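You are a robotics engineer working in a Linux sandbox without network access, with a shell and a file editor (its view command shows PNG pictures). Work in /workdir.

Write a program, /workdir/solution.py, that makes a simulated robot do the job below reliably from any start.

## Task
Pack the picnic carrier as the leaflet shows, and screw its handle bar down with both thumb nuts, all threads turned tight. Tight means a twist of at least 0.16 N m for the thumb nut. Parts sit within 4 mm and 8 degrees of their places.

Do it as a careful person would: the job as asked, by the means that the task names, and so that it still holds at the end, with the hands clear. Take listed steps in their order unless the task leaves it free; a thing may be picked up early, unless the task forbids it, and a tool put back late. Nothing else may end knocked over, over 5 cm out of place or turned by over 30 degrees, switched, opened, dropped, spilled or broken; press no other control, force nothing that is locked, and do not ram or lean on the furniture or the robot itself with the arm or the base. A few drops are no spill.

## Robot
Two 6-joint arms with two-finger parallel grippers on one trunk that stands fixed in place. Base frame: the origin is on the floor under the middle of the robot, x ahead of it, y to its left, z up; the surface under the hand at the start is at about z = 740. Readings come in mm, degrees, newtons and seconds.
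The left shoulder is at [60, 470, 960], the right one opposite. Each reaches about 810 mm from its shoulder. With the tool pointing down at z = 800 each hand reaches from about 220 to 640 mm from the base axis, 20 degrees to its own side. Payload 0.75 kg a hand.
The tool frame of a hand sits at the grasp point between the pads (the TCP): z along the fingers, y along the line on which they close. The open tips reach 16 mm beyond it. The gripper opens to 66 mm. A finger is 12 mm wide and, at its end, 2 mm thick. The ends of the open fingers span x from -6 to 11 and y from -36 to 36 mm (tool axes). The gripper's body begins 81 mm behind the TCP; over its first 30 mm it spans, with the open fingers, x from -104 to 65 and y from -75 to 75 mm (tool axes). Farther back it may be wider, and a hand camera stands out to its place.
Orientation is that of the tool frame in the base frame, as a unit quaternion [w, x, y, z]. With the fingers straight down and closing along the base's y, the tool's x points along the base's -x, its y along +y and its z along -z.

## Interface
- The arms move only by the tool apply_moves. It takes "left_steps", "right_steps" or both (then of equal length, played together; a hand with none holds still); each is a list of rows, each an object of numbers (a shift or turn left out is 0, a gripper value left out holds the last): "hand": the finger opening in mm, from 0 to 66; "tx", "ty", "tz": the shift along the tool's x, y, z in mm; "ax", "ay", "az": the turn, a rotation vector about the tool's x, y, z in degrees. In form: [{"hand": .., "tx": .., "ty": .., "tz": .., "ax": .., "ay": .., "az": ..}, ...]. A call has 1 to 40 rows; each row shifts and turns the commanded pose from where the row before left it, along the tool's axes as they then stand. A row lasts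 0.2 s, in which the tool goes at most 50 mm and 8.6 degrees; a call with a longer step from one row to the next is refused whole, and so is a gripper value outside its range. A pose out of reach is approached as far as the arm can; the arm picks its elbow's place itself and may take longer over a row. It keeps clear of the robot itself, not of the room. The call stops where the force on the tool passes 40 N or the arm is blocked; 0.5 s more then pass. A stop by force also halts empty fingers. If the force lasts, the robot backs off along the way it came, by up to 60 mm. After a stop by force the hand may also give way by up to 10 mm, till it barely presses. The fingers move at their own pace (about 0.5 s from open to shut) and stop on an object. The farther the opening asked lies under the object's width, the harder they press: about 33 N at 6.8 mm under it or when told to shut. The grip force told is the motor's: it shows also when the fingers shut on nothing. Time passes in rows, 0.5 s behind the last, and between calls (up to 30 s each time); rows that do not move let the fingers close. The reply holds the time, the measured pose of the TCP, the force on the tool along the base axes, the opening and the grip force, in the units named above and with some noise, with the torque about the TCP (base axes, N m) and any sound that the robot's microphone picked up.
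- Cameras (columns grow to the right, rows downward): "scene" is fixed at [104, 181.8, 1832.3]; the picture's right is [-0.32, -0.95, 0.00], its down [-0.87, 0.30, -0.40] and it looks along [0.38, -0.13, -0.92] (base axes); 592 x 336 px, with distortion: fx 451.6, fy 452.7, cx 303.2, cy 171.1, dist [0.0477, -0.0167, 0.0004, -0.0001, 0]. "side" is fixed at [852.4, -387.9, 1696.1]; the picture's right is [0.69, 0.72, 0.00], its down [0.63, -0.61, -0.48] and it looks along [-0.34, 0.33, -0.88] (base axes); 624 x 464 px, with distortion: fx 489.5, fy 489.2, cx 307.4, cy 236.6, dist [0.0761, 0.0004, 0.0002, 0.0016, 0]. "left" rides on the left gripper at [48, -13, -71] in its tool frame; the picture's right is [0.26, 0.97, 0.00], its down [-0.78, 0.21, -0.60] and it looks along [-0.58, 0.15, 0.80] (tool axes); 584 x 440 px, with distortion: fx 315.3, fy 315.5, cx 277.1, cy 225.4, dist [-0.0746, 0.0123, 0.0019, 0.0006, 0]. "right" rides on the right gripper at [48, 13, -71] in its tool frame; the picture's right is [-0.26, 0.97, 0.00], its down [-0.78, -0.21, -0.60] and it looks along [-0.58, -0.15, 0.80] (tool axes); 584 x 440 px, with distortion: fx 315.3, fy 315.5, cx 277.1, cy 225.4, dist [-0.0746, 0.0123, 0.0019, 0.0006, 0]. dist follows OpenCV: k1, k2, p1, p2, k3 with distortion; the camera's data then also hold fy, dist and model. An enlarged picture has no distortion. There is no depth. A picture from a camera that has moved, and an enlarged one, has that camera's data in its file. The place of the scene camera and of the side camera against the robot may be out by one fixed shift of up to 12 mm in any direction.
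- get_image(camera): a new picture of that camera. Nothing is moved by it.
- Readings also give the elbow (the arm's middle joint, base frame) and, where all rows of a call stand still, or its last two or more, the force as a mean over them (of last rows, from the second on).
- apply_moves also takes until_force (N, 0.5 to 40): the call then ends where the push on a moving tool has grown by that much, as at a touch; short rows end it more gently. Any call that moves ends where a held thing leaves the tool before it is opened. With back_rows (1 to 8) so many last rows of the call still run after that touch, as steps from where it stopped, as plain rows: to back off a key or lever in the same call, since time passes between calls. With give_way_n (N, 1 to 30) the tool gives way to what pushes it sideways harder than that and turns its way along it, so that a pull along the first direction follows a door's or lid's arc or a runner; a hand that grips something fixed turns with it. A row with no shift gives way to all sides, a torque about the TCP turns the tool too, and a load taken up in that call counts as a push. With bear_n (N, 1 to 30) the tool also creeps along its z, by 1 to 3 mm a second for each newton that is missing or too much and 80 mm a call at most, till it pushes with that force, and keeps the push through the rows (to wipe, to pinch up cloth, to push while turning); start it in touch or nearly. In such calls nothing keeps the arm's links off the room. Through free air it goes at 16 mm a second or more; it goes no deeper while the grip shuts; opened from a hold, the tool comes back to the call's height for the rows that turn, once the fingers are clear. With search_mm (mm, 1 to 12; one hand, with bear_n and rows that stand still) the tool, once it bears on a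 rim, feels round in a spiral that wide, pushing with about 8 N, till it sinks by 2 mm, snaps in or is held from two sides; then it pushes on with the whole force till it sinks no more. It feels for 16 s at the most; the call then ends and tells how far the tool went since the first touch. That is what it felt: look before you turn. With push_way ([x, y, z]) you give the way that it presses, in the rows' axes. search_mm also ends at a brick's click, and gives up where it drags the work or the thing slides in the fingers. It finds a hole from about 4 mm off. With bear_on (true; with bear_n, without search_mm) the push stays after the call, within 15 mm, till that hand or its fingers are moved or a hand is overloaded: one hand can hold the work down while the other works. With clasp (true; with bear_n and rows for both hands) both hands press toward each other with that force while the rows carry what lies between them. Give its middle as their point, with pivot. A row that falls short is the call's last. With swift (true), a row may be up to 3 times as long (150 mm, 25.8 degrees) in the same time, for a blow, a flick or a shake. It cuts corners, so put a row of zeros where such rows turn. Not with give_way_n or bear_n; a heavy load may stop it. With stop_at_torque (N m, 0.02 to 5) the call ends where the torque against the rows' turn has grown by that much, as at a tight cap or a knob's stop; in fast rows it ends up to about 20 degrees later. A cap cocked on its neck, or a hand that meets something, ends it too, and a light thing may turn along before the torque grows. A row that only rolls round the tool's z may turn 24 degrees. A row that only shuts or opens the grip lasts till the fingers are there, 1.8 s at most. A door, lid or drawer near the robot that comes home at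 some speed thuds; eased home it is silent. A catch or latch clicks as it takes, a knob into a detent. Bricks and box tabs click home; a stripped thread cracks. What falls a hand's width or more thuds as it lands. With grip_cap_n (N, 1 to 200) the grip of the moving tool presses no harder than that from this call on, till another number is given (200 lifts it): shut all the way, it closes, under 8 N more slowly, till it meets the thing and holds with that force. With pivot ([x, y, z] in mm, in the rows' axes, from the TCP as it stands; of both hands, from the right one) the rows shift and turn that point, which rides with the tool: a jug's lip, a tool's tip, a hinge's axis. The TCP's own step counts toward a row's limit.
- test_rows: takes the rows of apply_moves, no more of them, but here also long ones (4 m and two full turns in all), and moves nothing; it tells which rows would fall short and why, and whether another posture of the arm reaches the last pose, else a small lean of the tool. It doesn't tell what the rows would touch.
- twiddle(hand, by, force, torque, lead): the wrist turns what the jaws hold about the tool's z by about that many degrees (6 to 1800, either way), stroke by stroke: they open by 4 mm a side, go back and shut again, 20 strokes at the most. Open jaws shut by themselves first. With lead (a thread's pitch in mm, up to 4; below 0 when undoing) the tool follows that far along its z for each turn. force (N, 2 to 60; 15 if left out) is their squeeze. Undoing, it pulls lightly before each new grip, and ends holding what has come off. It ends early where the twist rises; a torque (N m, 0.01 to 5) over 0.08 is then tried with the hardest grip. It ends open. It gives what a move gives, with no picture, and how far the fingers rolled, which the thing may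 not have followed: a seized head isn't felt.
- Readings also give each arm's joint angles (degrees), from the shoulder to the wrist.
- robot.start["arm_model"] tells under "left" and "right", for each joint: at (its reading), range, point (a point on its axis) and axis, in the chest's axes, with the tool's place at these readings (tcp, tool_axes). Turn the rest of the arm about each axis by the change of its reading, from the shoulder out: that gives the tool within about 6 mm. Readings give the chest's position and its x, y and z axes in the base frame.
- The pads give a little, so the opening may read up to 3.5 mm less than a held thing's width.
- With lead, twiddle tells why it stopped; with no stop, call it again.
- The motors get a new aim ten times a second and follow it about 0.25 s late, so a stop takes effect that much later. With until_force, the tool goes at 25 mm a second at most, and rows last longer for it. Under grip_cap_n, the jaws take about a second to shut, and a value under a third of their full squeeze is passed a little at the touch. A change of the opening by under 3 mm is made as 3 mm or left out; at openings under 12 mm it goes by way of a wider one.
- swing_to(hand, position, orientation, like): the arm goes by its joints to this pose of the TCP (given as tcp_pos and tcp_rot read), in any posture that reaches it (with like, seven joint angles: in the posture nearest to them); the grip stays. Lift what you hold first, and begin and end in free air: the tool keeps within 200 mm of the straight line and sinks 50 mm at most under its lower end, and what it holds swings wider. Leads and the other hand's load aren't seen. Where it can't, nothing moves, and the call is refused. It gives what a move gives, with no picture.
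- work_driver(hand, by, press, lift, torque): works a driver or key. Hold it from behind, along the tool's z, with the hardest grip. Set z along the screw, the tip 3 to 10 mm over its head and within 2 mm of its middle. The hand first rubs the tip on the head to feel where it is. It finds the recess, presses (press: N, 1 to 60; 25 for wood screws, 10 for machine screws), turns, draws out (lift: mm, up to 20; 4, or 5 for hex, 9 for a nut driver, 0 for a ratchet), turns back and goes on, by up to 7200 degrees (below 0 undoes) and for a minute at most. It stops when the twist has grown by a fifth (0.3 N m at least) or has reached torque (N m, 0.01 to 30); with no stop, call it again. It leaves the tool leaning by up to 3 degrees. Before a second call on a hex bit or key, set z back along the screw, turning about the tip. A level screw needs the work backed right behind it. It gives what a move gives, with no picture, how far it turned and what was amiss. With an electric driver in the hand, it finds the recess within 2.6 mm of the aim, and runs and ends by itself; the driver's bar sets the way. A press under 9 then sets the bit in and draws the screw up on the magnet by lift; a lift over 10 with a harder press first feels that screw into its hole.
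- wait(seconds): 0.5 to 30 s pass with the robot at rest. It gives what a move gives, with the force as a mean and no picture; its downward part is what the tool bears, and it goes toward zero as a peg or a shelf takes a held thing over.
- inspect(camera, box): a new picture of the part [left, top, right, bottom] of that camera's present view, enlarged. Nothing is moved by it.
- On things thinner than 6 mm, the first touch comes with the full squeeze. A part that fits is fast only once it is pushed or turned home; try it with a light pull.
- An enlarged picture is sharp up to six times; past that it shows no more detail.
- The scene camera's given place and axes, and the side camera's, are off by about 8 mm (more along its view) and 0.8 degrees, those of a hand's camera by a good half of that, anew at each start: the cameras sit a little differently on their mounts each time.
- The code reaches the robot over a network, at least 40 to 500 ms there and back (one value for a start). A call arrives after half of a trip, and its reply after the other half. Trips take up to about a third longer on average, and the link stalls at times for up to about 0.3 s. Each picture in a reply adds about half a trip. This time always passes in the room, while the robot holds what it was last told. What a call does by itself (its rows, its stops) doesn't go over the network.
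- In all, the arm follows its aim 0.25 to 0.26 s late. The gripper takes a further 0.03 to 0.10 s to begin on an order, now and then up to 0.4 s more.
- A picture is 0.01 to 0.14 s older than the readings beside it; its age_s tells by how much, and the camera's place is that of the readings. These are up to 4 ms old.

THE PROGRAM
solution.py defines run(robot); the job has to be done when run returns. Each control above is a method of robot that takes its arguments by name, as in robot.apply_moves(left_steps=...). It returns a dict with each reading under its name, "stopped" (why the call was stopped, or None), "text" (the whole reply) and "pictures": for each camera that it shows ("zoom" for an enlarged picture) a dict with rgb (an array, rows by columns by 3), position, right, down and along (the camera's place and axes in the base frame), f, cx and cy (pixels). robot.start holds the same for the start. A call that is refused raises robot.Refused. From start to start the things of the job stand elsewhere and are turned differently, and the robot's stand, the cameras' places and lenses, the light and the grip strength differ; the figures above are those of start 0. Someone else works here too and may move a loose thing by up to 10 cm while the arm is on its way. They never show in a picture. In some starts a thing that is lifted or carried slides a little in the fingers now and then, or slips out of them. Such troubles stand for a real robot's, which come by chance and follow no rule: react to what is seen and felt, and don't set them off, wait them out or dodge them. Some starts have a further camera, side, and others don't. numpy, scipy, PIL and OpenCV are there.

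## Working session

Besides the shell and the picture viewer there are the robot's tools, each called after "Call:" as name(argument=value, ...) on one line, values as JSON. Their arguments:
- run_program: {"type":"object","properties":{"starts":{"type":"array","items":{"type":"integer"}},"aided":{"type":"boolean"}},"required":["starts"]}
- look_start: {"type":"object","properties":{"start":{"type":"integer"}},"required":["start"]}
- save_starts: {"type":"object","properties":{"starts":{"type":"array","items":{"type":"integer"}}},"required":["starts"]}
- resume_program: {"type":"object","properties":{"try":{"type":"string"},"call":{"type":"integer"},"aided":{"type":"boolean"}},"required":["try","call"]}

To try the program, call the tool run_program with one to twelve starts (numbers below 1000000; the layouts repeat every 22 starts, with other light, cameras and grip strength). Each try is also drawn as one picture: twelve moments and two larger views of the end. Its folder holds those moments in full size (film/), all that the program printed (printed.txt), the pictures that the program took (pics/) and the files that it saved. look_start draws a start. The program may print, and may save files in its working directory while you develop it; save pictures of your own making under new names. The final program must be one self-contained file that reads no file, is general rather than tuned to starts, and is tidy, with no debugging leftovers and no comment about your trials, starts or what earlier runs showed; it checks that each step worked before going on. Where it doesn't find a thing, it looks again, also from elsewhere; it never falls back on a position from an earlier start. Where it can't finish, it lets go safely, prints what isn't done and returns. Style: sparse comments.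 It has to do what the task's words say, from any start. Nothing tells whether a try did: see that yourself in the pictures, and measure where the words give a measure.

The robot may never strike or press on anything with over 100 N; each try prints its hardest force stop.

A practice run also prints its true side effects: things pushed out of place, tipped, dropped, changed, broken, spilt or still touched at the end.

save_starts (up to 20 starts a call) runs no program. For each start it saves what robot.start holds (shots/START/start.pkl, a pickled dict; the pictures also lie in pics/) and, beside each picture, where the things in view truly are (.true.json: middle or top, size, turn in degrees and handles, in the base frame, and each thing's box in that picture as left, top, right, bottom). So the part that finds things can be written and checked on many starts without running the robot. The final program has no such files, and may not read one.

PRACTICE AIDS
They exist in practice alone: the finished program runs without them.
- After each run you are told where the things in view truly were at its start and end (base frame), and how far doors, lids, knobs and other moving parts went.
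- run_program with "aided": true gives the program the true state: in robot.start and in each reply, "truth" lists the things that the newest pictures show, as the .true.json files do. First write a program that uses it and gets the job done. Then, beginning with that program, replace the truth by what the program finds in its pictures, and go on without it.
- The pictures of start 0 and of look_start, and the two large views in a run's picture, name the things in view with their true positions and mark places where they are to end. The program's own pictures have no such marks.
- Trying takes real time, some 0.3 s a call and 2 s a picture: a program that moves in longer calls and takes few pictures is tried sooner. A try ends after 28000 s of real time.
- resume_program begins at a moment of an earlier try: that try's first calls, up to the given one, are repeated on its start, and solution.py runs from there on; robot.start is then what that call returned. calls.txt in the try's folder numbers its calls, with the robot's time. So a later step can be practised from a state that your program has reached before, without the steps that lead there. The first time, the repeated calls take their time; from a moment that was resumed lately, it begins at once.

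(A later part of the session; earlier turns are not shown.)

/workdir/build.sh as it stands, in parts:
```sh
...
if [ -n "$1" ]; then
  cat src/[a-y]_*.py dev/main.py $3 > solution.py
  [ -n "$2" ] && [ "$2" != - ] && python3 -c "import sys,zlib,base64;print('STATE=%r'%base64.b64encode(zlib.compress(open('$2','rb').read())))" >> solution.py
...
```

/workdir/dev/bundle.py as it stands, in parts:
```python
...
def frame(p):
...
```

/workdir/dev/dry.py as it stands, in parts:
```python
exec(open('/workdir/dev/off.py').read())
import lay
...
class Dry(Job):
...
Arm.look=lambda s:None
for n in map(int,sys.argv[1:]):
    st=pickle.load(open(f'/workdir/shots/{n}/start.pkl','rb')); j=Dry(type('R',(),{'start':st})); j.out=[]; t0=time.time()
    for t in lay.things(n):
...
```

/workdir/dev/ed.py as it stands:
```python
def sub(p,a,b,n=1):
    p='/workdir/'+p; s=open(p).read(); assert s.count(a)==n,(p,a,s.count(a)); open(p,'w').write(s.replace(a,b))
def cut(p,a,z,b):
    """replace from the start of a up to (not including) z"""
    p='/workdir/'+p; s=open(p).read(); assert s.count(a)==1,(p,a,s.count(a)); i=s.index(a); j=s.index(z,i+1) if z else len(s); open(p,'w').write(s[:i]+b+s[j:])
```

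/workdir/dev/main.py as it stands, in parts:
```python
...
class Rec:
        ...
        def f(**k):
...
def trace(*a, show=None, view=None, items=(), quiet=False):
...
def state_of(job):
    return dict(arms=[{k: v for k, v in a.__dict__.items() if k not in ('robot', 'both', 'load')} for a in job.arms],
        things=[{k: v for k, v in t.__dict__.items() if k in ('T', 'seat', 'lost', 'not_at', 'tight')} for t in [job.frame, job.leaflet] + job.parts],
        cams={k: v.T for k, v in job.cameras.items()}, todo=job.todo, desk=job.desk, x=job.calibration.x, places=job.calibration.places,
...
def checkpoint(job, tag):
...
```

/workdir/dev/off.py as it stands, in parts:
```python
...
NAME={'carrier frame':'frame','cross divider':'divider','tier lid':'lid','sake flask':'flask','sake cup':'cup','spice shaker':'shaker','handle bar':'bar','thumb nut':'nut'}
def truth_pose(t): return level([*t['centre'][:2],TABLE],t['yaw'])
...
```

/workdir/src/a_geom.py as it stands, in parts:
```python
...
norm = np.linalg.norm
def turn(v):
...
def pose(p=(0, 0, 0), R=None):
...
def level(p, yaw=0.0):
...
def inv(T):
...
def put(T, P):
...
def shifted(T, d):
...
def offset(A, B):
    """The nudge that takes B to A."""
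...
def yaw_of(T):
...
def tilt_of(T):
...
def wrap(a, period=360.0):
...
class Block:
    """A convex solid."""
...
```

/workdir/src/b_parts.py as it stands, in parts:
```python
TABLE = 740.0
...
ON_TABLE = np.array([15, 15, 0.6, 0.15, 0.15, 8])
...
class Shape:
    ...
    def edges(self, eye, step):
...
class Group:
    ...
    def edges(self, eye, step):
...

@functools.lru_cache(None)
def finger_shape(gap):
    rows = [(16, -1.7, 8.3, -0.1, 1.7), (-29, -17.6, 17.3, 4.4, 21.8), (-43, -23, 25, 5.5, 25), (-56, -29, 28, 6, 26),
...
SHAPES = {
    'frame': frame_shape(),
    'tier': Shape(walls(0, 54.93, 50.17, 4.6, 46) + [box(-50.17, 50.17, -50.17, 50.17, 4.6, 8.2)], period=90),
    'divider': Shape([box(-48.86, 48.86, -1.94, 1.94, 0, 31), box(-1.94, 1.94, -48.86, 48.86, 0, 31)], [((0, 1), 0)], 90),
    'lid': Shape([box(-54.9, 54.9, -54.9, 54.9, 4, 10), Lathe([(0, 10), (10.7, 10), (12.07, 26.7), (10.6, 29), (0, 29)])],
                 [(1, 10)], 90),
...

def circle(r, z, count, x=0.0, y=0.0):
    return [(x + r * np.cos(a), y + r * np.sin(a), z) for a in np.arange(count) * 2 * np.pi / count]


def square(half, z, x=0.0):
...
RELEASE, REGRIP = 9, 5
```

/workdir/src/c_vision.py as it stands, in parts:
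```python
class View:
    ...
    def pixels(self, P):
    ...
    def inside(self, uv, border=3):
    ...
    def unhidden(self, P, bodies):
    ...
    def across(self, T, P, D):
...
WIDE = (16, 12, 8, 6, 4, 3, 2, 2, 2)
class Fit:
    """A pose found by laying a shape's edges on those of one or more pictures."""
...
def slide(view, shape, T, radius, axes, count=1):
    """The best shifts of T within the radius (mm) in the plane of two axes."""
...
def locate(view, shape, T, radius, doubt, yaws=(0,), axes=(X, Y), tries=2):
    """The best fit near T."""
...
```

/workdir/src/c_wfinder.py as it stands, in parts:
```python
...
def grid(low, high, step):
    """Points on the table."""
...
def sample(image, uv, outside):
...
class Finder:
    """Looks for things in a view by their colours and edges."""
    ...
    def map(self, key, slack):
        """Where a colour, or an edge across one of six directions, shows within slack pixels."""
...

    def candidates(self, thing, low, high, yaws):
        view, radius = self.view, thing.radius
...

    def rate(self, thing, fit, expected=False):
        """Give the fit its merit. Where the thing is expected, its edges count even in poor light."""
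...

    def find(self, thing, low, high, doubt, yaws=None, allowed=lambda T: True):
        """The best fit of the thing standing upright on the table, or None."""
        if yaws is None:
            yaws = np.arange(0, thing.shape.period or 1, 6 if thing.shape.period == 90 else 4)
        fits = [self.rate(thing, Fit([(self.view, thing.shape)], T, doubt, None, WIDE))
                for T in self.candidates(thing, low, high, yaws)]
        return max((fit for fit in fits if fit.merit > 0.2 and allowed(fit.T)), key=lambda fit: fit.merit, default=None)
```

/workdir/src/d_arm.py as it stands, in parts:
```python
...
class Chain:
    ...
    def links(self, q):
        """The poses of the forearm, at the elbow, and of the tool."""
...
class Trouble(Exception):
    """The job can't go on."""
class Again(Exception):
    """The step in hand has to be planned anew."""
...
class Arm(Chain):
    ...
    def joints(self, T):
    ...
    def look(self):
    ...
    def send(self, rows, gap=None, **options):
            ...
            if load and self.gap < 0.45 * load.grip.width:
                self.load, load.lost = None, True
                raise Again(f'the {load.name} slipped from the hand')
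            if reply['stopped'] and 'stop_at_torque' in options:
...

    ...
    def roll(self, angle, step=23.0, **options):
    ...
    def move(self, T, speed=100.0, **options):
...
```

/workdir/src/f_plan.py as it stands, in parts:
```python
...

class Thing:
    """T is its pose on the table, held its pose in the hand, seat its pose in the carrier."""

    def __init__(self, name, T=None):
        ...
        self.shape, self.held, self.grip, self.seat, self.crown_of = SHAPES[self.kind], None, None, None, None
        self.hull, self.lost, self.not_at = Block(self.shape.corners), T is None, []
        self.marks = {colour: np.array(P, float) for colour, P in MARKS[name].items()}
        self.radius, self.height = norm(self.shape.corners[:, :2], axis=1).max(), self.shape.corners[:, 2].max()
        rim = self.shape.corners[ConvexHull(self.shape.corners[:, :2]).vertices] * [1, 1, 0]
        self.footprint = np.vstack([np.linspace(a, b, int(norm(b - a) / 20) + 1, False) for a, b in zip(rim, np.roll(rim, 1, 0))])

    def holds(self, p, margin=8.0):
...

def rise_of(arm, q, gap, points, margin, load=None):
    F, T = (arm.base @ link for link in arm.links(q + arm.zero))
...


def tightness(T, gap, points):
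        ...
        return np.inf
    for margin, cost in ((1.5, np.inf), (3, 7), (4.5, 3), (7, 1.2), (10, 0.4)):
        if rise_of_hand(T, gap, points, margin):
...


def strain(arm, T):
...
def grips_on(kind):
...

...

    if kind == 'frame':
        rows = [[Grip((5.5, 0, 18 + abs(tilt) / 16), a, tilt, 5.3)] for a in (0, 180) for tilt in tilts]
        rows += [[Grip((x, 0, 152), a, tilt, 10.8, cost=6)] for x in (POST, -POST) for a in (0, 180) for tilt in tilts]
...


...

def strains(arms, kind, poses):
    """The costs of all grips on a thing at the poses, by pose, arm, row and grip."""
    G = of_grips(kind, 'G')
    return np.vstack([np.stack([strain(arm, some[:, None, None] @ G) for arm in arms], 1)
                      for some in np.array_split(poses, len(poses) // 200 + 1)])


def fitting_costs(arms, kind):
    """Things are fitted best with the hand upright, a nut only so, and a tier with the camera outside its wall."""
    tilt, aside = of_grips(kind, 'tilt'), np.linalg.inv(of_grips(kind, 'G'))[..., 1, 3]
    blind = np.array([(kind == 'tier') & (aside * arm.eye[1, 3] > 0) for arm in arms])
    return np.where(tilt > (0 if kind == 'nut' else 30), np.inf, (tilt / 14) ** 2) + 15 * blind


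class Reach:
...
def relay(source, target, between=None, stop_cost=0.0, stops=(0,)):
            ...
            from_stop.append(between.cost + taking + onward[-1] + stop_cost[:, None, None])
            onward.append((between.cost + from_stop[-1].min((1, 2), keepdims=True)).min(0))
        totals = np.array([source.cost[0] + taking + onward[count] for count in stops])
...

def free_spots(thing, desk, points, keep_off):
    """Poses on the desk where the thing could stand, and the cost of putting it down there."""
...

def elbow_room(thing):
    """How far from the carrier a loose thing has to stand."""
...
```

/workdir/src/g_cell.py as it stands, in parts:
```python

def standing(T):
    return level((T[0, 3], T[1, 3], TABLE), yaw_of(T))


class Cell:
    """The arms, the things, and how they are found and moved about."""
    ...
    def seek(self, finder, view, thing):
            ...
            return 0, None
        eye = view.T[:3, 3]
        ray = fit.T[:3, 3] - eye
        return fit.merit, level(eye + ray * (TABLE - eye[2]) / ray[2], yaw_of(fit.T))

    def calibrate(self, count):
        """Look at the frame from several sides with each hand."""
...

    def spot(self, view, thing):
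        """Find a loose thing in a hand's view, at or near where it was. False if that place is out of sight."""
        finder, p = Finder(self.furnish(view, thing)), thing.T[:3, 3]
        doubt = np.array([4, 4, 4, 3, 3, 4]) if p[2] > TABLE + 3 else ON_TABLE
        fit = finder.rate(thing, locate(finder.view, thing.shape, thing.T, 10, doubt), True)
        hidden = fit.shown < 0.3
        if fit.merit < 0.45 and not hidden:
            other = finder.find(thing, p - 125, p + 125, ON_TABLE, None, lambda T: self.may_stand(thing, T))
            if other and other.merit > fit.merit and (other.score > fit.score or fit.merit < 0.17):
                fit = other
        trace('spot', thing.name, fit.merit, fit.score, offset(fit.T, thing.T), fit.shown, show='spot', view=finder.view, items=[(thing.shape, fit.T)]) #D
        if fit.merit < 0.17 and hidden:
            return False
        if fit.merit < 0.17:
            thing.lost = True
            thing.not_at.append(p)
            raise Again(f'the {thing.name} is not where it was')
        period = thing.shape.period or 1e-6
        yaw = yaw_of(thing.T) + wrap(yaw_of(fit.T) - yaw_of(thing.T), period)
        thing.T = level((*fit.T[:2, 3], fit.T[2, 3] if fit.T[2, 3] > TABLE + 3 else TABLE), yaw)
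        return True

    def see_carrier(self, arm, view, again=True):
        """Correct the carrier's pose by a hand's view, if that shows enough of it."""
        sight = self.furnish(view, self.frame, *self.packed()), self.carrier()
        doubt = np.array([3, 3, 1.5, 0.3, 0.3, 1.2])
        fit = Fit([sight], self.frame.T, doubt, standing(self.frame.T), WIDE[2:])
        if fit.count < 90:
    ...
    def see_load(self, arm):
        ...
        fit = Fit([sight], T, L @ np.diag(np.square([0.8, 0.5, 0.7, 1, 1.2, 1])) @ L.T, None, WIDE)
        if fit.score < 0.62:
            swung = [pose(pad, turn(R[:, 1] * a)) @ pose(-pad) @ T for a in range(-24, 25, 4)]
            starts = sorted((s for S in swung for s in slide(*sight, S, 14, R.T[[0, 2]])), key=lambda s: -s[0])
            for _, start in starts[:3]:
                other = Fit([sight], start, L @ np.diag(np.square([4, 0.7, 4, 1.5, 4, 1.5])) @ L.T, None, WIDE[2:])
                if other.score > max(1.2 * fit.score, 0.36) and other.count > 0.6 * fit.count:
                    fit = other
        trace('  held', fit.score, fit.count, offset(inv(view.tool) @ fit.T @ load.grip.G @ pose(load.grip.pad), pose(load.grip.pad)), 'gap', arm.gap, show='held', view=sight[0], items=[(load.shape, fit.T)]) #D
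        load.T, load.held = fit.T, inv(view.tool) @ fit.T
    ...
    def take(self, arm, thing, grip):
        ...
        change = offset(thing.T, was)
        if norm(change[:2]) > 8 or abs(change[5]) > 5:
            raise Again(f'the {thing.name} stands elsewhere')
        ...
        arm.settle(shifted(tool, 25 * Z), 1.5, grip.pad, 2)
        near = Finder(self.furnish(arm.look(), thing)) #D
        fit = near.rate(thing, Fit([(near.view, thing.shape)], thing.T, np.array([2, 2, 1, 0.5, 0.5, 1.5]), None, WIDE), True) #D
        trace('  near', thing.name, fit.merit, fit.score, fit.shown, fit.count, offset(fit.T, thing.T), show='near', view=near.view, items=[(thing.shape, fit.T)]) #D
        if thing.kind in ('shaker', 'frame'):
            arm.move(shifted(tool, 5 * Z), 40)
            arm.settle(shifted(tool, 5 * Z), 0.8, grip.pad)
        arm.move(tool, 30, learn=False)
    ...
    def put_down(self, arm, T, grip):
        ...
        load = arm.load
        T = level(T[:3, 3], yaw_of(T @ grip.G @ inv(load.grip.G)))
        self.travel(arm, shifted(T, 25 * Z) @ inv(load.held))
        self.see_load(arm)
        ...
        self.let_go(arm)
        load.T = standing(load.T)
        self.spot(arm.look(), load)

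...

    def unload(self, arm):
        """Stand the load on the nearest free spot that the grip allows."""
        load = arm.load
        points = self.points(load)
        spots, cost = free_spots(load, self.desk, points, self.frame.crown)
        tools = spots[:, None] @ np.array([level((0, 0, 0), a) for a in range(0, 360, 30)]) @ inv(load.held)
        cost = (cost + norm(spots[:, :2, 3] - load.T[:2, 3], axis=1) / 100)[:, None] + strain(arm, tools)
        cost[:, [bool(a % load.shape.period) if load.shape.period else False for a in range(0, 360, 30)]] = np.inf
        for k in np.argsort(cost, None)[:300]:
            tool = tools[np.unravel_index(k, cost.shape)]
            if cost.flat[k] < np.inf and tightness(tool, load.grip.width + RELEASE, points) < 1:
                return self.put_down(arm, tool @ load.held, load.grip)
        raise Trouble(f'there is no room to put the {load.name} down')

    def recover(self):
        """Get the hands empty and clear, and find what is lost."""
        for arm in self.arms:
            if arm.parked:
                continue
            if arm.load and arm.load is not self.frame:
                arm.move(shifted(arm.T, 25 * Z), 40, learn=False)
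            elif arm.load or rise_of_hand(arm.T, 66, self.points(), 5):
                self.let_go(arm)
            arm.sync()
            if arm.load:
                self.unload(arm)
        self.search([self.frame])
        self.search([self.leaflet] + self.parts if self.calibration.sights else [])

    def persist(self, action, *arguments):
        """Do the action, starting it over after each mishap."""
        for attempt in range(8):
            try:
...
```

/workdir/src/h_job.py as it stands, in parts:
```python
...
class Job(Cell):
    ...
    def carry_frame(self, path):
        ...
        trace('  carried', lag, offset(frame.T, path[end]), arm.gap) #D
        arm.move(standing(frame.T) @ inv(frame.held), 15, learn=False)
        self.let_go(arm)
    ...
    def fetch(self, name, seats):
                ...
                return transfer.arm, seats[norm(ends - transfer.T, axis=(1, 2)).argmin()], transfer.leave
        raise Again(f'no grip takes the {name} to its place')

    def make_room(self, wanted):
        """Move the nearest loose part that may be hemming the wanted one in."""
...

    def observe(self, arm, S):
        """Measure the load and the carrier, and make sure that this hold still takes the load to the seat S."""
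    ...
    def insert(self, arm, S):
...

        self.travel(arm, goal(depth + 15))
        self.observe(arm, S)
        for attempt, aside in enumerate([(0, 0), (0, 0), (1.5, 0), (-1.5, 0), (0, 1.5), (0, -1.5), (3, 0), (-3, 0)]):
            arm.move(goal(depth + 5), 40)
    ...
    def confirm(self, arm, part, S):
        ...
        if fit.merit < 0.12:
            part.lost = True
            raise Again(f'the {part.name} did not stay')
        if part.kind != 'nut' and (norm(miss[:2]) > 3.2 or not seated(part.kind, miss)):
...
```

```bash
cd /workdir && cp -r src src_032 && cat > /tmp/e.py <<'E'
import sys; sys.path.insert(0,'/workdir/dev')
from ed import *
# stances
sub('src/b_parts.py','''def circle(r, z, count''','''# How far a round part is turned from upright when it has fallen over.
FALLEN = {'flask': (90,), 'shaker': (90,), 'cup': (97.2, 180), 'nut': (90, 180)}


def stances(kind):
    """The poses in which a thing may rest on the plane z = 0, upright first."""
    turns = [turn(Y * angle) for angle in FALLEN.get(kind, ())]
    return [np.eye(4)] + [pose(-Z * (SHAPES[kind].corners @ R[2]).min(), R) for R in turns]


def resting(kind, T):
    """The pose at rest on the table that is nearest to T."""
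    S = min(stances(kind), key=lambda S: abs(tilt_of(S) - tilt_of(T)))
    yaw = np.degrees(np.arctan2(T[1, 2], T[0, 2])) if abs(S[2, 2]) < 0.5 else yaw_of(T) * (S[2, 2] > 0)
    return level((*T[:2, 3], TABLE), yaw) @ S


def circle(r, z, count''')

cut('src/c_wfinder.py','    def candidates(self','    def rate(self','''    def candidates(self, thing, stance, low, high, yaws):
        view, radius = self.view, max(thing.radius, stance[0, 2] * thing.height / 2)
        step = np.clip(radius / 12, 2.5, 9)
        spots = grid(low, high, step)
        spots = spots[view.inside(view.pixels(spots), -0.1 * view.size[0])]
        if not len(spots):
            return []
        slack = int(round(0.6 * step * view.f[0] / np.median(norm(spots - view.T[:3, 3], axis=1))))
        found = []
        for yaw in yaws:
            T = level((0, 0, 0), yaw) @ stance
            paint = np.mean([sample(self.map(colour, slack), view.pixels(spots[:, None] + put(T, P)), 0.4).mean(1)
                             for colour, P in thing.marks.items()], 0)
            found.append(np.c_[spots, np.full(len(spots), yaw), paint][paint > 0.45])
        found = np.vstack(found)
        found = found[found[:, 4] > 0.7 * found[:, 4].max(initial=0)]
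        cells = np.unique(np.c_[found[:, :2] // 90, found[:, 3]], axis=0, return_inverse=True)[1].ravel()
        for cell in range(cells.max(initial=-1) + 1):
            rows = found[cells == cell]
            middle = rows[:, :3].mean(0)
            T = level(middle, rows[0, 3]) @ stance
            P, D, _ = thing.shape.edges(put(inv(T), view.T[:3, 3]), max(radius / 8, 4))
            keep = view.unhidden(put(T, P), [(thing.shape, T, -0.15)])
            n = view.across(T, P[keep], D[keep])[1]
            ways = np.round(np.arctan2(n[:, 1], n[:, 0]) * 6 / np.pi).astype(int) % 6
            uv = view.pixels(rows[:, None, :3] + put(T, P[keep]) - middle)
            found[cells == cell, 4] *= sum(sample(self.map(k, slack), uv[:, ways == k], 0.3).sum(1) for k in range(6)) / max(len(n), 1)
        best = []
        while len(found) and len(best) < 6:
            row = found[found[:, 4].argmax()]
            best.append(level(row[:3], row[3]) @ stance)
            found = found[(norm(found[:, :2] - row[:2], axis=1) > radius / 2) | (np.abs(wrap(found[:, 3] - row[3])) > 30)]
        return best

''')
cut('src/c_wfinder.py','    def find(self',None,'''    def find(self, thing, low, high, doubt, yaws=None, allowed=lambda T: True):
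        """The best fit of the thing resting on the table, or None."""
        if yaws is None:
            yaws = np.arange(0, thing.shape.period or 1, 6 if thing.shape.period == 90 else 4)
        starts = [T for stance in stances(thing.kind)[:3 if thing.shaken else 1]
                  for T in self.candidates(thing, stance, low, high, yaws if abs(stance[2, 2]) > 0.5 else range(0, 360, 10))]
        fits = [self.rate(thing, Fit([(self.view, thing.shape)], T, doubt, None, WIDE)) for T in starts]
        return max((fit for fit in fits if fit.merit > 0.2 and allowed(fit.T)), key=lambda fit: fit.merit, default=None)
''')

sub('src/f_plan.py','''    """T is its pose on the table, held its pose in the hand, seat its pose in the carrier."""''',
 '''    """T is its pose on the table, held its pose in the hand, seat its pose in the carrier. Once shaken, it may have fallen over."""''')
sub('src/f_plan.py','''        self.hull, self.lost, self.not_at = Block(self.shape.corners), T is None, []''',
'''        self.hull, self.lost, self.shaken, self.not_at = Block(self.shape.corners), T is None, False, []''')
sub('src/f_plan.py','''        rim = self.shape.corners[ConvexHull(self.shape.corners[:, :2]).vertices] * [1, 1, 0]
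        self.footprint = np.vstack([np.linspace(a, b, int(norm(b - a) / 20) + 1, False) for a, b in zip(rim, np.roll(rim, 1, 0))])
''','''        self.footprint = shadow(self.shape.corners)

    def lose(self):
        self.lost = self.shaken = True
''')
sub('src/f_plan.py','''class Thing:''','''def shadow(P):
    """Points round the outline that P has from above."""
    rim = P[ConvexHull(P[:, :2]).vertices] * [1, 1, 0]
    return np.vstack([np.linspace(a, b, int(norm(b - a) / 20) + 1, False) for a, b in zip(rim, np.roll(rim, 1, 0))])


class Thing:''')
cut('src/f_plan.py','def rise_of(arm','    for margin, cost in','''def over_table(blocks, T):
    return min((block.corners @ T[2, :3]).min() for block in blocks) + T[2, 3] - TABLE


def rise_of(arm, q, gap, points, margin, load=None):
    F, T = (arm.base @ link for link in arm.links(q + arm.zero))
    rise = max(rise_of_hand(T, gap, points, margin), rise_over([FOREARM], F, points, margin + 10))
    if load is None:
        return rise
    return max(rise, rise_over([load.hull], T @ load.held, points, margin), margin - over_table([load.hull], T @ load.held))


def tightness(T, gap, points):
    """The cost of the hand coming straight down to T among the points."""
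    if over_table(HAND, T) < 8 or over_table(finger_shape(round(gap)).solids, T) < 1.5:
        return np.inf
''')
sub('src/f_plan.py','''    if kind == 'frame':
        rows = [[Grip((5.5''','''    if kind in RIGHTING:
        rows = around(15, (0, 0, RIGHTING[kind][0]), RIGHTING[kind][1], [side * a for a in (42, 48, 54, 90, 132, 138) for side in (1, -1)])
    elif kind == 'frame':
        rows = [[Grip((5.5''')
sub('src/f_plan.py','''@functools.lru_cache(None)
def grips_on''','''# The height and the width at which a part is held to turn it upright.
RIGHTING = {'fallen flask': (55, 44), 'fallen shaker': (45, 28), 'fallen cup': (13, 40.5), 'fallen nut': (10.5, 27)}


@functools.lru_cache(None)
def grips_on''')
cut('src/f_plan.py','def strains(','def fitting_costs','''def strains(arms, kind, poses):
    """The costs of all grips on a thing at the poses, by pose, arm, row and grip. A lying thing is taken from above, by its sides."""
    G = of_grips(kind, 'G')
    costs = np.full((len(poses), len(arms), *G.shape[:2]), np.inf)
    for k in range(0, len(poses), 200):
        some = poses[k:k + 200, None, None]
        T = some @ G
        fine = (T[..., 2, 2] < -0.55) & ((np.abs(some[..., 2, 2]) > 0.5) | (np.abs(T[..., 2, 1]) < 0.1))
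        for a, arm in enumerate(arms):
            costs[k:k + 200, a][fine] = strain(arm, T[fine])
    return costs


''')
cut('src/f_plan.py','def free_spots(','def elbow_room','''def free_spots(thing, desk, points, keep_off, stance=np.eye(4)):
    """Poses on the desk where the thing could rest, and the cost of putting it down there."""
    spots = np.array([level(p, yaw) for p in grid(np.maximum(desk[0] + 15, (275, -560)), np.minimum(desk[1], (640, 560)), 30)
                      for yaw in range(0, (thing.shape.period or 1) if stance[2, 2] > 0.5 else 360, 30)])
    rims = spots[:, None, :2, 3] + shadow(put(stance, thing.hull.corners))[:, :2] @ np.swapaxes(spots[:, :2, :2], 1, 2)
    room, away = (cKDTree(P[:, :2]).query(rims)[0].min(1) for P in (points, keep_off))
    good = (room > 18) & (away > elbow_room(thing) + 12) & ((rims > desk[0]) & (rims < desk[1])).all((1, 2))
    return spots[good] @ stance, REGRIP + 3 * np.maximum(1 - room[good] / 60, 0)


''')
sub('src/d_arm.py','''                self.load, load.lost = None, True
''','''                self.load = None
                load.lose()
''')

g='src/g_cell.py'
sub(g,'''

def standing(T):
    return level((T[0, 3], T[1, 3], TABLE), yaw_of(T))
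''','')
sub(g,"standing(self.frame.T)","resting('frame', self.frame.T)",2)
sub('src/h_job.py',"standing(frame.T)","resting('frame', frame.T)",2)
cut(g,'''        eye = view.T[:3, 3]
        ray''','    def calibrate','''        eye, T = view.T[:3, 3], resting(thing.kind, fit.T)
        ray = fit.T[:3, 3] - eye
        return fit.merit, pose(eye + ray * (T[2, 3] - eye[2]) / ray[2], T[:3, :3])

''')
cut(g,'    def spot(self','    def see_carrier','''    def spot(self, view, thing):
        """Find a loose thing in a hand's view, at or near where it was. False if that place is out of sight."""
        finder, was, p = Finder(self.furnish(view, thing)), thing.T, thing.T[:3, 3]
        doubt = np.array([4, 4, 4, 3, 3, 4]) if p[2] > resting(thing.kind, was)[2, 3] + 3 else ON_TABLE
        fit = finder.rate(thing, locate(finder.view, thing.shape, was, 10, doubt), True)
        hidden = fit.shown < 0.3
        if fit.merit < 0.45 and not hidden:
            other = finder.find(thing, p - 125, p + 125, ON_TABLE, None, lambda T: self.may_stand(thing, T))
            if other and other.merit > fit.merit and (other.score > fit.score or fit.merit < 0.17):
                fit = other
        trace('spot', thing.name, fit.merit, fit.score, offset(fit.T, thing.T), fit.shown, show='spot', view=finder.view, items=[(thing.shape, fit.T)]) #D
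        if fit.merit < 0.17 and hidden:
            return False
        if fit.merit < 0.17:
            thing.lose()
            thing.not_at.append(p)
            raise Again(f'the {thing.name} is not where it was')
        thing.T = resting(thing.kind, fit.T)
        if abs(tilt_of(thing.T) - tilt_of(was)) > 45:
            raise Again(f'the {thing.name} lies another way up')
        if tilt_of(was) < 45:
            thing.T = level(thing.T[:3, 3], yaw_of(was) + wrap(yaw_of(fit.T) - yaw_of(was), thing.shape.period or 1e-6))
        if fit.T[2, 3] > thing.T[2, 3] + 3:
            thing.T[2, 3] = fit.T[2, 3]
        return True

''')
cut(g,'''        if fit.score < 0.62:
            swung''',"        trace('  held'",'''        if fit.score < 0.62:
            swung = [pose(pad, turn(R[:, 1] * a)) @ pose(-pad) @ T for a in range(-24, 25, 6)]
            others = [Fit([sight], start, L @ np.diag(np.square([4, 0.7, 4, 1.5, 4, 1.5])) @ L.T, None, WIDE[2:])
                      for S in swung for _, start in slide(*sight, S, 16, R.T[[0, 2]])]
            better = [other for other in others if other.score > max(1.2 * fit.score, 0.36) and other.count > 0.6 * fit.count]
            fit = max(better, key=lambda other: other.count * (other.score - 0.25), default=fit)
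''')
sub(g,'''abs(change[5]) > 5:''','''norm(change[3:]) > 5:''')
cut(g,'''        near = Finder(self.furnish(arm.look(), thing)) #D''',"        if thing.kind in ('shaker', 'frame'):",'''        near = Finder(self.furnish(arm.look(), thing))
        fit = near.rate(thing, Fit([(near.view, thing.shape)], thing.T, np.array([2, 2, 1, 0.5, 0.5, 1.5]), None, WIDE), True)
        trace('  near', thing.name, fit.merit, fit.score, fit.shown, fit.count, offset(fit.T, thing.T), show='near', view=near.view, items=[(thing.shape, fit.T)]) #D
        if fit.merit < 0.08 * min(fit.shown / 0.6, 1):
            raise Again(f'the {thing.name} is no longer under the hand')
''')
sub(g,'''        T = level(T[:3, 3], yaw_of(T @ grip.G @ inv(load.grip.G)))
''','''        T = T @ grip.G @ inv(load.grip.G)
''')
sub(g,'''        load.T = standing(load.T)
''','''        load.T = resting(load.kind, load.T)
''')
cut(g,'    def unload(self','    def recover','''    def unload(self, arm):
        """Put the load down on the nearest free spot that the grip allows, upright if it can."""
        load = arm.load
        points, turns = self.points(load), np.array([level((0, 0, 0), a) for a in range(0, 360, load.shape.period or 15)])
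        for stance in stances(load.kind):
            spots, cost = free_spots(load, self.desk, points, self.frame.crown, stance)
            tools = spots[:, None] @ turns @ inv(load.held)
            cost = (cost + norm(spots[:, :2, 3] - load.T[:2, 3], axis=1) / 100)[:, None] + strain(arm, tools)
            cost[tools[..., 2, 2] > -0.4] = np.inf
            for k in np.argsort(cost, None)[:300]:
                tool = tools[np.unravel_index(k, cost.shape)]
                if cost.flat[k] < np.inf and tightness(tool, load.grip.width + RELEASE, points) < 1:
                    return self.put_down(arm, tool @ load.held, load.grip)
        raise Trouble(f'there is no room to put the {load.name} down')

    def stand_up(self, part):
        """Turn a fallen part upright, a quarter turn at a time."""
        while tilt_of(part.T) > 45:
            points, kind = self.points(part), 'fallen ' + part.kind
            (spots, cost), (beds, stop_cost) = (free_spots(part, self.desk, points, self.frame.crown, stance)
                                                for stance in stances(part.kind)[:2])
            source, target, between = (Reach(self.arms, kind, poses, points) for poses in (part.T, spots[cost < cost.min() + 1], beds))
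            transfer = relay(source, target, between, stop_cost, (0, 1, 2))
            trace('stand up', part.name, tilt_of(part.T), transfer.cost, transfer.stops, transfer.arm and transfer.take.tilt) #D
            if transfer.arm:
                self.shift(part, transfer)
            else:
                self.make_room(part)

''')
sub(g,'''        self.search([self.leaflet] + self.parts if self.calibration.sights else [])
''','''        if self.calibration.sights:
            self.search([self.leaflet] + self.parts)
            for part in self.parts:
                self.stand_up(part)
''')
sub(g,"for attempt in range(8):","for attempt in range(12):")
h='src/h_job.py'
s=open('/workdir/'+h).read(); i=s.index('    def make_room'); j=s.index('    def observe'); mr=s[i:j]; open('/workdir/'+h,'w').write(s[:i]+s[j:])
sub(g,'    def stand_up',mr.replace('to its place\')\n','where it is\')\n')+'    def stand_up')
sub(h,'''            part.lost = True
            raise Again(f'the {part.name} did not stay')''','''            part.lose()
            raise Again(f'the {part.name} did not stay')''')
sub(h,'''        self.travel(arm, goal(depth + 15))
        self.observe(arm, S)
''','''        above = goal(depth + 15)
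        self.travel(arm, shifted(above, Z * rise_of(arm, arm.joints(above), arm.gap, self.points(part), 18, part)))
        self.observe(arm, S)
        if arm.T[2, 3] > above[2, 3] + 25:
            arm.move(goal(depth + 15), 70)
''')
sub('dev/main.py',"'not_at', 'tight')","'not_at', 'tight', 'shaken')")
E
python3 /tmp/e.py && grep -n "standing" src/*.py; cat > dev/drop.py <<'E'

# dev only: lay or drop parts on purpose, to practise standing them up
def drop_test(self):
    rng = np.random.default_rng(int(self.frame.T[0, 3]))
    self.todo = []
    for name, angle, up in DROPS:
        part = [p for p in self.parts if p.name == name and p.seat is None][rng.integers(1 + (name != 'shaker'))]
        def tip():
            points, kind = self.points(part), 'fallen ' + part.kind
            beds, cost = free_spots(part, self.desk, points, self.frame.crown, stances(part.kind)[angle])
            keep = (cost < cost.min() + 0.5) & (rng.random(len(cost)) < 0.05)
            t = relay(Reach(self.arms, kind, part.T, points), Reach(self.arms, kind, beds[keep], points))
            trace('TIP', name, t.cost, t.take and t.take.tilt, t.arm and t.T[:3, 3])
            self.take(t.arm, part, t.take)
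            T = t.T @ t.leave.G
            self.travel(t.arm, shifted(T, Z * 25))
            t.arm.move(shifted(T, Z * up), 40)
            t.arm.load = None
            t.arm.fingers(66)
            self.robot.wait(seconds=2)
            self.let_go(t.arm)
            part.lose()
        self.persist(tip)
        checkpoint(self, 'dropped ' + name)
        self.persist(self.recover)
        trace('STOOD', name, part.T[:3, 3], tilt_of(part.T))
    self.park_both()
    self.robot.get_image(camera='scene')
def _run(self):
    self.todo = []
    if self.frame.lost: self.prepare()
    drop_test(self)
Job.run = _run
DROPS = [('flask', 1, 5), ('shaker', 1, 5), ('cup', 1, 5), ('nut', 1, 5)]
E
./build.sh dev - dev/drop.py && python3 dev/dry.py 3 13
```

```text
src/c_wfinder.py:51:        """How well the colours agree with the thing standing at T."""
3 15s 15 FRAME[395.  20.]-105 green:l0.0(0+0)>(0+0) divid:r20.0(0+0)>(0+0) white:l0.0(0+0)>(0+0) pink :l0.0(0+0)>(0+0) lid:l0.0(0+0)>(0+0) shake:r14.0(0+0)>(1+3) flask:r0.0(0+0)>(0+0) flask:r0.0(0+0)>(0+0) cup:r0.0(0+0)>(0+0) cup:r0.0(0+0)>(1+0) bar:r25.0(1+0)>(0+0) nut:r0.0(0+0)>(0+0) nut:r42.0(1+0)v nut:l0.0(0+0)>(0+0)
13 21s 18 nut:r0.0(0+0)v pink :l0.0(0+0)v FRAME[400.  20.]-135 green:l0.0(1+0)>(0+0) divid:r20.0(0+0)>(0+0) white:l0.0(0+0)>(0+0) pink :l0.0(0+0)>(0+0) lid:l0.0(0+0)>(1+0) shake:r14.0(0+0)>(2+3) flask:r0.0(0+0)>(0+0) flask:r30.0(0+0)v flask:r0.0(0+0)>(0+0) cup:r0.0(0+0)>(0+0) cup:r10.0(1+0)>(0+0) bar:r20.0(0+0)>(0+0) nut:r0.0(0+0)>(0+0) nut:r30.0(1+0)v nut:l0.0(0+0)>(2+0)
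```

Call:
run_program(starts=[3,13], aided=true)

```text
start 3: the program ran to its end; ended at 81 s after 46 calls; force stops 0; side effects: none; picture: runs/033_start3/film.png
truly, at the start (base frame, mm): carrier frame middle [499.0, 38.0, 836.0], turned 146.0 degrees; green tier middle [624.0, 478.0, 763.0], turned -38.0 degrees; white tier middle [428.0, 435.0, 763.0], turned -133.0 degrees; pink tier middle [557.0, 278.0, 763.0], turned -95.0 degrees; cross divider middle [549.0, -266.0, 755.0], turned 99.0 degrees; tier lid middle [372.0, 271.0, 754.0], turned -172.0 degrees; sake flask middle [322.0, -172.0, 798.0], turned 1.0 degrees; sake cup middle [372.0, -297.0, 754.0], turned 139.0 degrees; sake flask middle [388.0, -205.0, 798.0], turned 78.0 degrees; sake cup middle [455.0, -372.0, 754.0], turned -2.0 degrees; spice shaker middle [604.0, -400.0, 780.0], turned 96.0 degrees; handle bar middle [700.0, -341.0, 765.0], turned 70.0 degrees; thumb nut middle [637.0, -131.0, 748.0], turned -117.0 degrees; thumb nut middle [518.0, -130.0, 748.0], turned 90.0 degrees
truly, at the end (base frame, mm): carrier frame middle [499.0, 38.0, 836.0], turned 146.0 degrees; green tier middle [624.0, 478.0, 763.0], turned -38.0 degrees; white tier middle [428.0, 435.0, 763.0], turned -133.0 degrees; pink tier middle [557.0, 278.0, 763.0], turned -95.0 degrees; cross divider middle [549.0, -266.0, 755.0], turned 99.0 degrees; tier lid middle [372.0, 271.0, 754.0], turned -172.0 degrees; sake flask middle [322.0, -172.0, 798.0], turned 1.0 degrees; sake cup middle [372.0, -297.0, 754.0], turned 139.0 degrees; sake flask middle [388.0, -205.0, 798.0], turned 78.0 degrees; sake cup middle [455.0, -372.0, 754.0], turned -2.0 degrees; spice shaker middle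 [604.0, -400.0, 780.0], turned 96.0 degrees; handle bar middle [700.0, -341.0, 765.0], turned 70.0 degrees; thumb nut middle [637.0, -131.0, 748.0], turned -117.0 degrees; thumb nut middle [518.0, -130.0, 748.0], turned 90.0 degrees
ValueError('zero-size array to reduction operation minimum which has no identity')
END []

start 13: the program ran to its end; ended at 70 s after 46 calls; force stops 0; side effects: none; picture: runs/033_start13/film.png
truly, at the start (base frame, mm): carrier frame middle [424.0, 7.0, 836.0], turned 175.0 degrees; green tier middle [629.0, 323.0, 763.0], turned 20.0 degrees; white tier middle [368.0, 376.0, 763.0], turned -53.0 degrees; pink tier middle [586.0, 170.0, 763.0], turned -90.0 degrees; cross divider middle [513.0, -167.0, 755.0], turned 57.0 degrees; tier lid middle [363.0, 205.0, 754.0], turned -126.0 degrees; sake flask middle [638.0, -140.0, 798.0], turned 40.0 degrees; sake cup middle [379.0, -167.0, 754.0], turned 140.0 degrees; sake flask middle [288.0, -214.0, 798.0], turned -35.0 degrees; sake cup middle [669.0, -364.0, 754.0], turned 42.0 degrees; spice shaker middle [349.0, -356.0, 780.0], turned -8.0 degrees; handle bar middle [481.0, -440.0, 765.0], turned 52.0 degrees; thumb nut middle [293.0, -108.0, 748.0], turned -50.0 degrees; thumb nut middle [395.0, -286.0, 748.0], turned -146.0 degrees
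truly, at the end (base frame, mm): carrier frame middle [424.0, 7.0, 836.0], turned 175.0 degrees; green tier middle [629.0, 323.0, 763.0], turned 20.0 degrees; white tier middle [368.0, 376.0, 763.0], turned -53.0 degrees; pink tier middle [586.0, 170.0, 763.0], turned -90.0 degrees; cross divider middle [513.0, -167.0, 755.0], turned 57.0 degrees; tier lid middle [363.0, 205.0, 754.0], turned -126.0 degrees; sake flask middle [638.0, -140.0, 798.0], turned 40.0 degrees; sake cup middle [379.0, -167.0, 754.0], turned 140.0 degrees; sake flask middle [288.0, -214.0, 798.0], turned -35.0 degrees; sake cup middle [669.0, -364.0, 754.0], turned 42.0 degrees; spice shaker middle [349.0, -356.0, 780.0], turned -8.0 degrees; handle bar middle [481.0, -440.0, 765.0], turned 52.0 degrees; thumb nut middle [293.0, -108.0, 748.0], turned -50.0 degrees; thumb nut middle [395.0, -286.0, 748.0], turned -146.0 degrees
AttributeError("'NoneType' object has no attribute 'G'")
END []
```

```bash
cd /workdir && tail -22 runs/033_start3/trace.txt | cut -c1-200; tail -18 runs/033_start13/trace.txt | cut -c1-200
```

```text
46 searched
===== 46 surveyed real 49
Traceback (most recent call last):
  File "solution.py", line 2025, in run
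    JOB.append(job); job.run(); print('FINISHED', f'real {time.time() - T0:.0f}')
                     ~~~~~~~^^
  File "solution.py", line 2063, in _run
    drop_test(self)
    ~~~~~~~~~^^^^^^
  File "solution.py", line 2054, in drop_test
    self.persist(tip)
    ~~~~~~~~~~~~^^^^^
  File "solution.py", line 1622, in persist
    return action(*arguments)
  File "solution.py", line 2043, in tip
    t = relay(Reach(self.arms, kind, part.T, points), Reach(self.arms, kind, beds[keep], points))
  File "solution.py", line 1137, in relay
    onward, from_stop = [target.cost.min(0)], []
                         ~~~~~~~~~~~~~~~^^^
ValueError: zero-size array to reduction operation minimum which has no identity
  File "solution.py", line 2025, in run
    JOB.append(job); job.run(); print('FINISHED', f'real {time.time() - T0:.0f}')
                     ~~~~~~~^^
  File "solution.py", line 2063, in _run
    drop_test(self)
    ~~~~~~~~~^^^^^^
  File "solution.py", line 2054, in drop_test
    self.persist(tip)
    ~~~~~~~~~~~~^^^^^
  File "solution.py", line 1622, in persist
    return action(*arguments)
  File "solution.py", line 2045, in tip
    self.take(t.arm, part, t.take)
    ~~~~~~~~~^^^^^^^^^^^^^^^^^^^^^
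  File "solution.py", line 1497, in take
    above = was @ grip.G @ pose((15, 0, -85))
                  ^^^^^^
AttributeError: 'NoneType' object has no attribute 'G'
```

```bash
cd /workdir && cat > /tmp/e.py <<'E'
import sys; sys.path.insert(0,'/workdir/dev')
from ed import *
sub('src/f_plan.py',"onward, from_stop = [target.cost.min(0)], []","onward, from_stop = [target.cost.min(0, initial=np.inf)], []")
sub('src/f_plan.py',"keepdims=True)).min(0))","keepdims=True)).min(0, initial=np.inf))")
sub('src/g_cell.py',"spots[cost < cost.min() + 1]","spots[cost < cost.min(initial=np.inf) + 1.5]")
sub('dev/drop.py',"keep = (cost < cost.min() + 0.5) & (rng.random(len(cost)) < 0.05)","keep = (cost < cost.min() + 1.5) & (rng.random(len(cost)) < 0.3)")
E
python3 /tmp/e.py; cat > dev/dry2.py <<'E'
exec(open('/workdir/dev/dry.py').read().split('for n in map')[0])
for n in map(int,sys.argv[1:]):
    st=pickle.load(open(f'/workdir/shots/{n}/start.pkl','rb')); rng=np.random.default_rng(n)
    for name,k in (('flask',1),('shaker',1),('cup',1),('cup',2),('nut',1),('nut',2)):
      for rep in range(3):
        j=Dry(type('R',(),{'start':st})); j.out=[]; t0=time.time()
        for t in lay.things(n):
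            if t['name']=='leaflet': continue
            x=next(x for x in [j.frame]+j.parts if x.name==NAME.get(t['name'],t['name']) and x.lost); x.T=truth_pose(t); x.lost=False
        j.measure_desk(); j.desk[1,0]=800
        for p in j.parts:
            if p.kind in ('tier','lid','divider'): p.T=None
        part=next(p for p in j.parts if p.name==name); pts=j.points(part); S=stances(name)[k]
        while 1:
            T=level((rng.uniform(290,660),rng.uniform(-400,100),TABLE),rng.uniform(0,360))@S
            if cKDTree(pts[:,:2]).query(put(T,part.hull.corners)[:,:2])[0].min()>5 and not any(o.holds(T[:3,3]) for o in j.things(part)): break
        part.T=T
        try: j.stand_up(part)
        except Trouble as e: j.out.append('TROUBLE '+str(e))
        print(n,name,k,T[:2,3].round(),f'{np.degrees(np.arctan2(T[1,2],T[0,2])):.0f} {time.time()-t0:.0f}s',*j.out,flush=True)
E
(timeout 500 python3 dev/dry2.py 3 5 > /tmp/a.txt 2>&1 & timeout 500 python3 dev/dry2.py 13 18 > /tmp/b.txt 2>&1; wait); cat /tmp/a.txt /tmp/b.txt
```

```text
3 flask 1 [ 322. -282.] -72 0s flask:r42.0(3+3)v
Traceback (most recent call last):
  File "/workdir/dev/dry2.py", line 18, in <module>
    try: j.stand_up(part)
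         ~~~~~~~~~~^^^^^^
  File "/workdir/solution.py", line 1596, in stand_up
    self.make_room(part)
    ~~~~~~~~~~~~~~^^^^^^
  File "/workdir/solution.py", line 1574, in make_room
    and norm(part.T[:2, 3] - wanted.T[:2, 3]) < part.radius + part.height + wanted.radius + 30]
             ~~~~~~^^^^^^^
TypeError: 'NoneType' object is not subscriptable
Traceback (most recent call last):
  File "/workdir/dev/dry2.py", line 18, in <module>
    try: j.stand_up(part)
         ~~~~~~~~~~^^^^^^
  File "/workdir/solution.py", line 1596, in stand_up
    self.make_room(part)
    ~~~~~~~~~~~~~~^^^^^^
  File "/workdir/solution.py", line 1574, in make_room
    and norm(part.T[:2, 3] - wanted.T[:2, 3]) < part.radius + part.height + wanted.radius + 30]
             ~~~~~~^^^^^^^
TypeError: 'NoneType' object is not subscriptable
```

```bash
cd /workdir && sed -i "s/if p.kind in ('tier','lid','divider'): p.T=None/if p.kind in ('tier','lid','divider'): p.seat=pose(dict(STEPS)[p.name][0]); p.T=j.frame.T@p.seat/" dev/dry2.py
(timeout 550 python3 dev/dry2.py 3 5 > /tmp/a.txt 2>&1 & timeout 550 python3 dev/dry2.py 13 18 > /tmp/b.txt 2>&1; wait); cat /tmp/a.txt /tmp/b.txt | cut -c1-200
```

```text
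3 flask 1 [ 322. -282.] -72 0s flask:r42.0(3+3)v
3 flask 1 [ 505. -353.] 156 1s cup:r10.0(0+1)v flask:r54.0(3+0)v
3 flask 1 [ 332. -204.] -174 0s flask:r90.0(1+0)v flask:r42.0(1+0)v
3 shaker 1 [ 449. -107.] -94 1s shake:r90.0(0+1)v shake:r42.0(1+0)v
3 shaker 1 [ 644. -258.] -127 0s shake:r42.0(3+0)v
3 shaker 1 [ 548. -254.] 1 0s shake:r90.0(1+0)v shake:r42.0(1+0)v
13 flask 1 [610.  28.] -68 0s TROUBLE no grip takes the flask where it is
13 flask 1 [ 591. -151.] 89 1s flask:r132.0(2+0)v flask:r42.0(1+0)v
13 flask 1 [563.  96.] 11 0s TROUBLE no grip takes the flask where it is
13 shaker 1 [512.  84.] 42 0s TROUBLE no grip takes the shaker where it is
13 shaker 1 [ 373. -125.] -100 1s flask:r0.0(0+0)v cup:r0.0(0+7)v shake:r54.0(4+0)v
13 shaker 1 [ 495. -126.] 19 0s flask:r30.0(0+0)v TROUBLE no grip takes the shaker where it is
13 cup 1 [ 564. -240.] 27 1s cup:r132.0(4+0)v cup:r42.0(1+0)v
13 cup 1 [645. -70.] 164 1s flask:r30.0(0+0)v TROUBLE no grip takes the cup where it is
13 cup 1 [ 561. -161.] 45 1s cup:r132.0(2+0)v cup:r42.0(1+0)v
13 cup 2 [ 614. -214.] 96 1s cup:r132.0(2+0)v cup:r42.0(1+0)v
13 cup 2 [ 497. -181.] 1 1s cup:r132.0(1+0)v cup:r42.0(1+0)v
13 cup 2 [ 445. -200.] -13 1s cup:r132.0(1+0)v cup:r42.0(1+0)v
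13 nut 1 [ 512. -306.] -75 0s nut:r48.0(1+1)v
13 nut 1 [ 350. -240.] -120 0s nut:r132.0(0+7)v nut:r42.0(1+0)v
13 nut 1 [ 447. -170.] 109 0s nut:r90.0(0+0)v nut:r42.0(1+0)v
```

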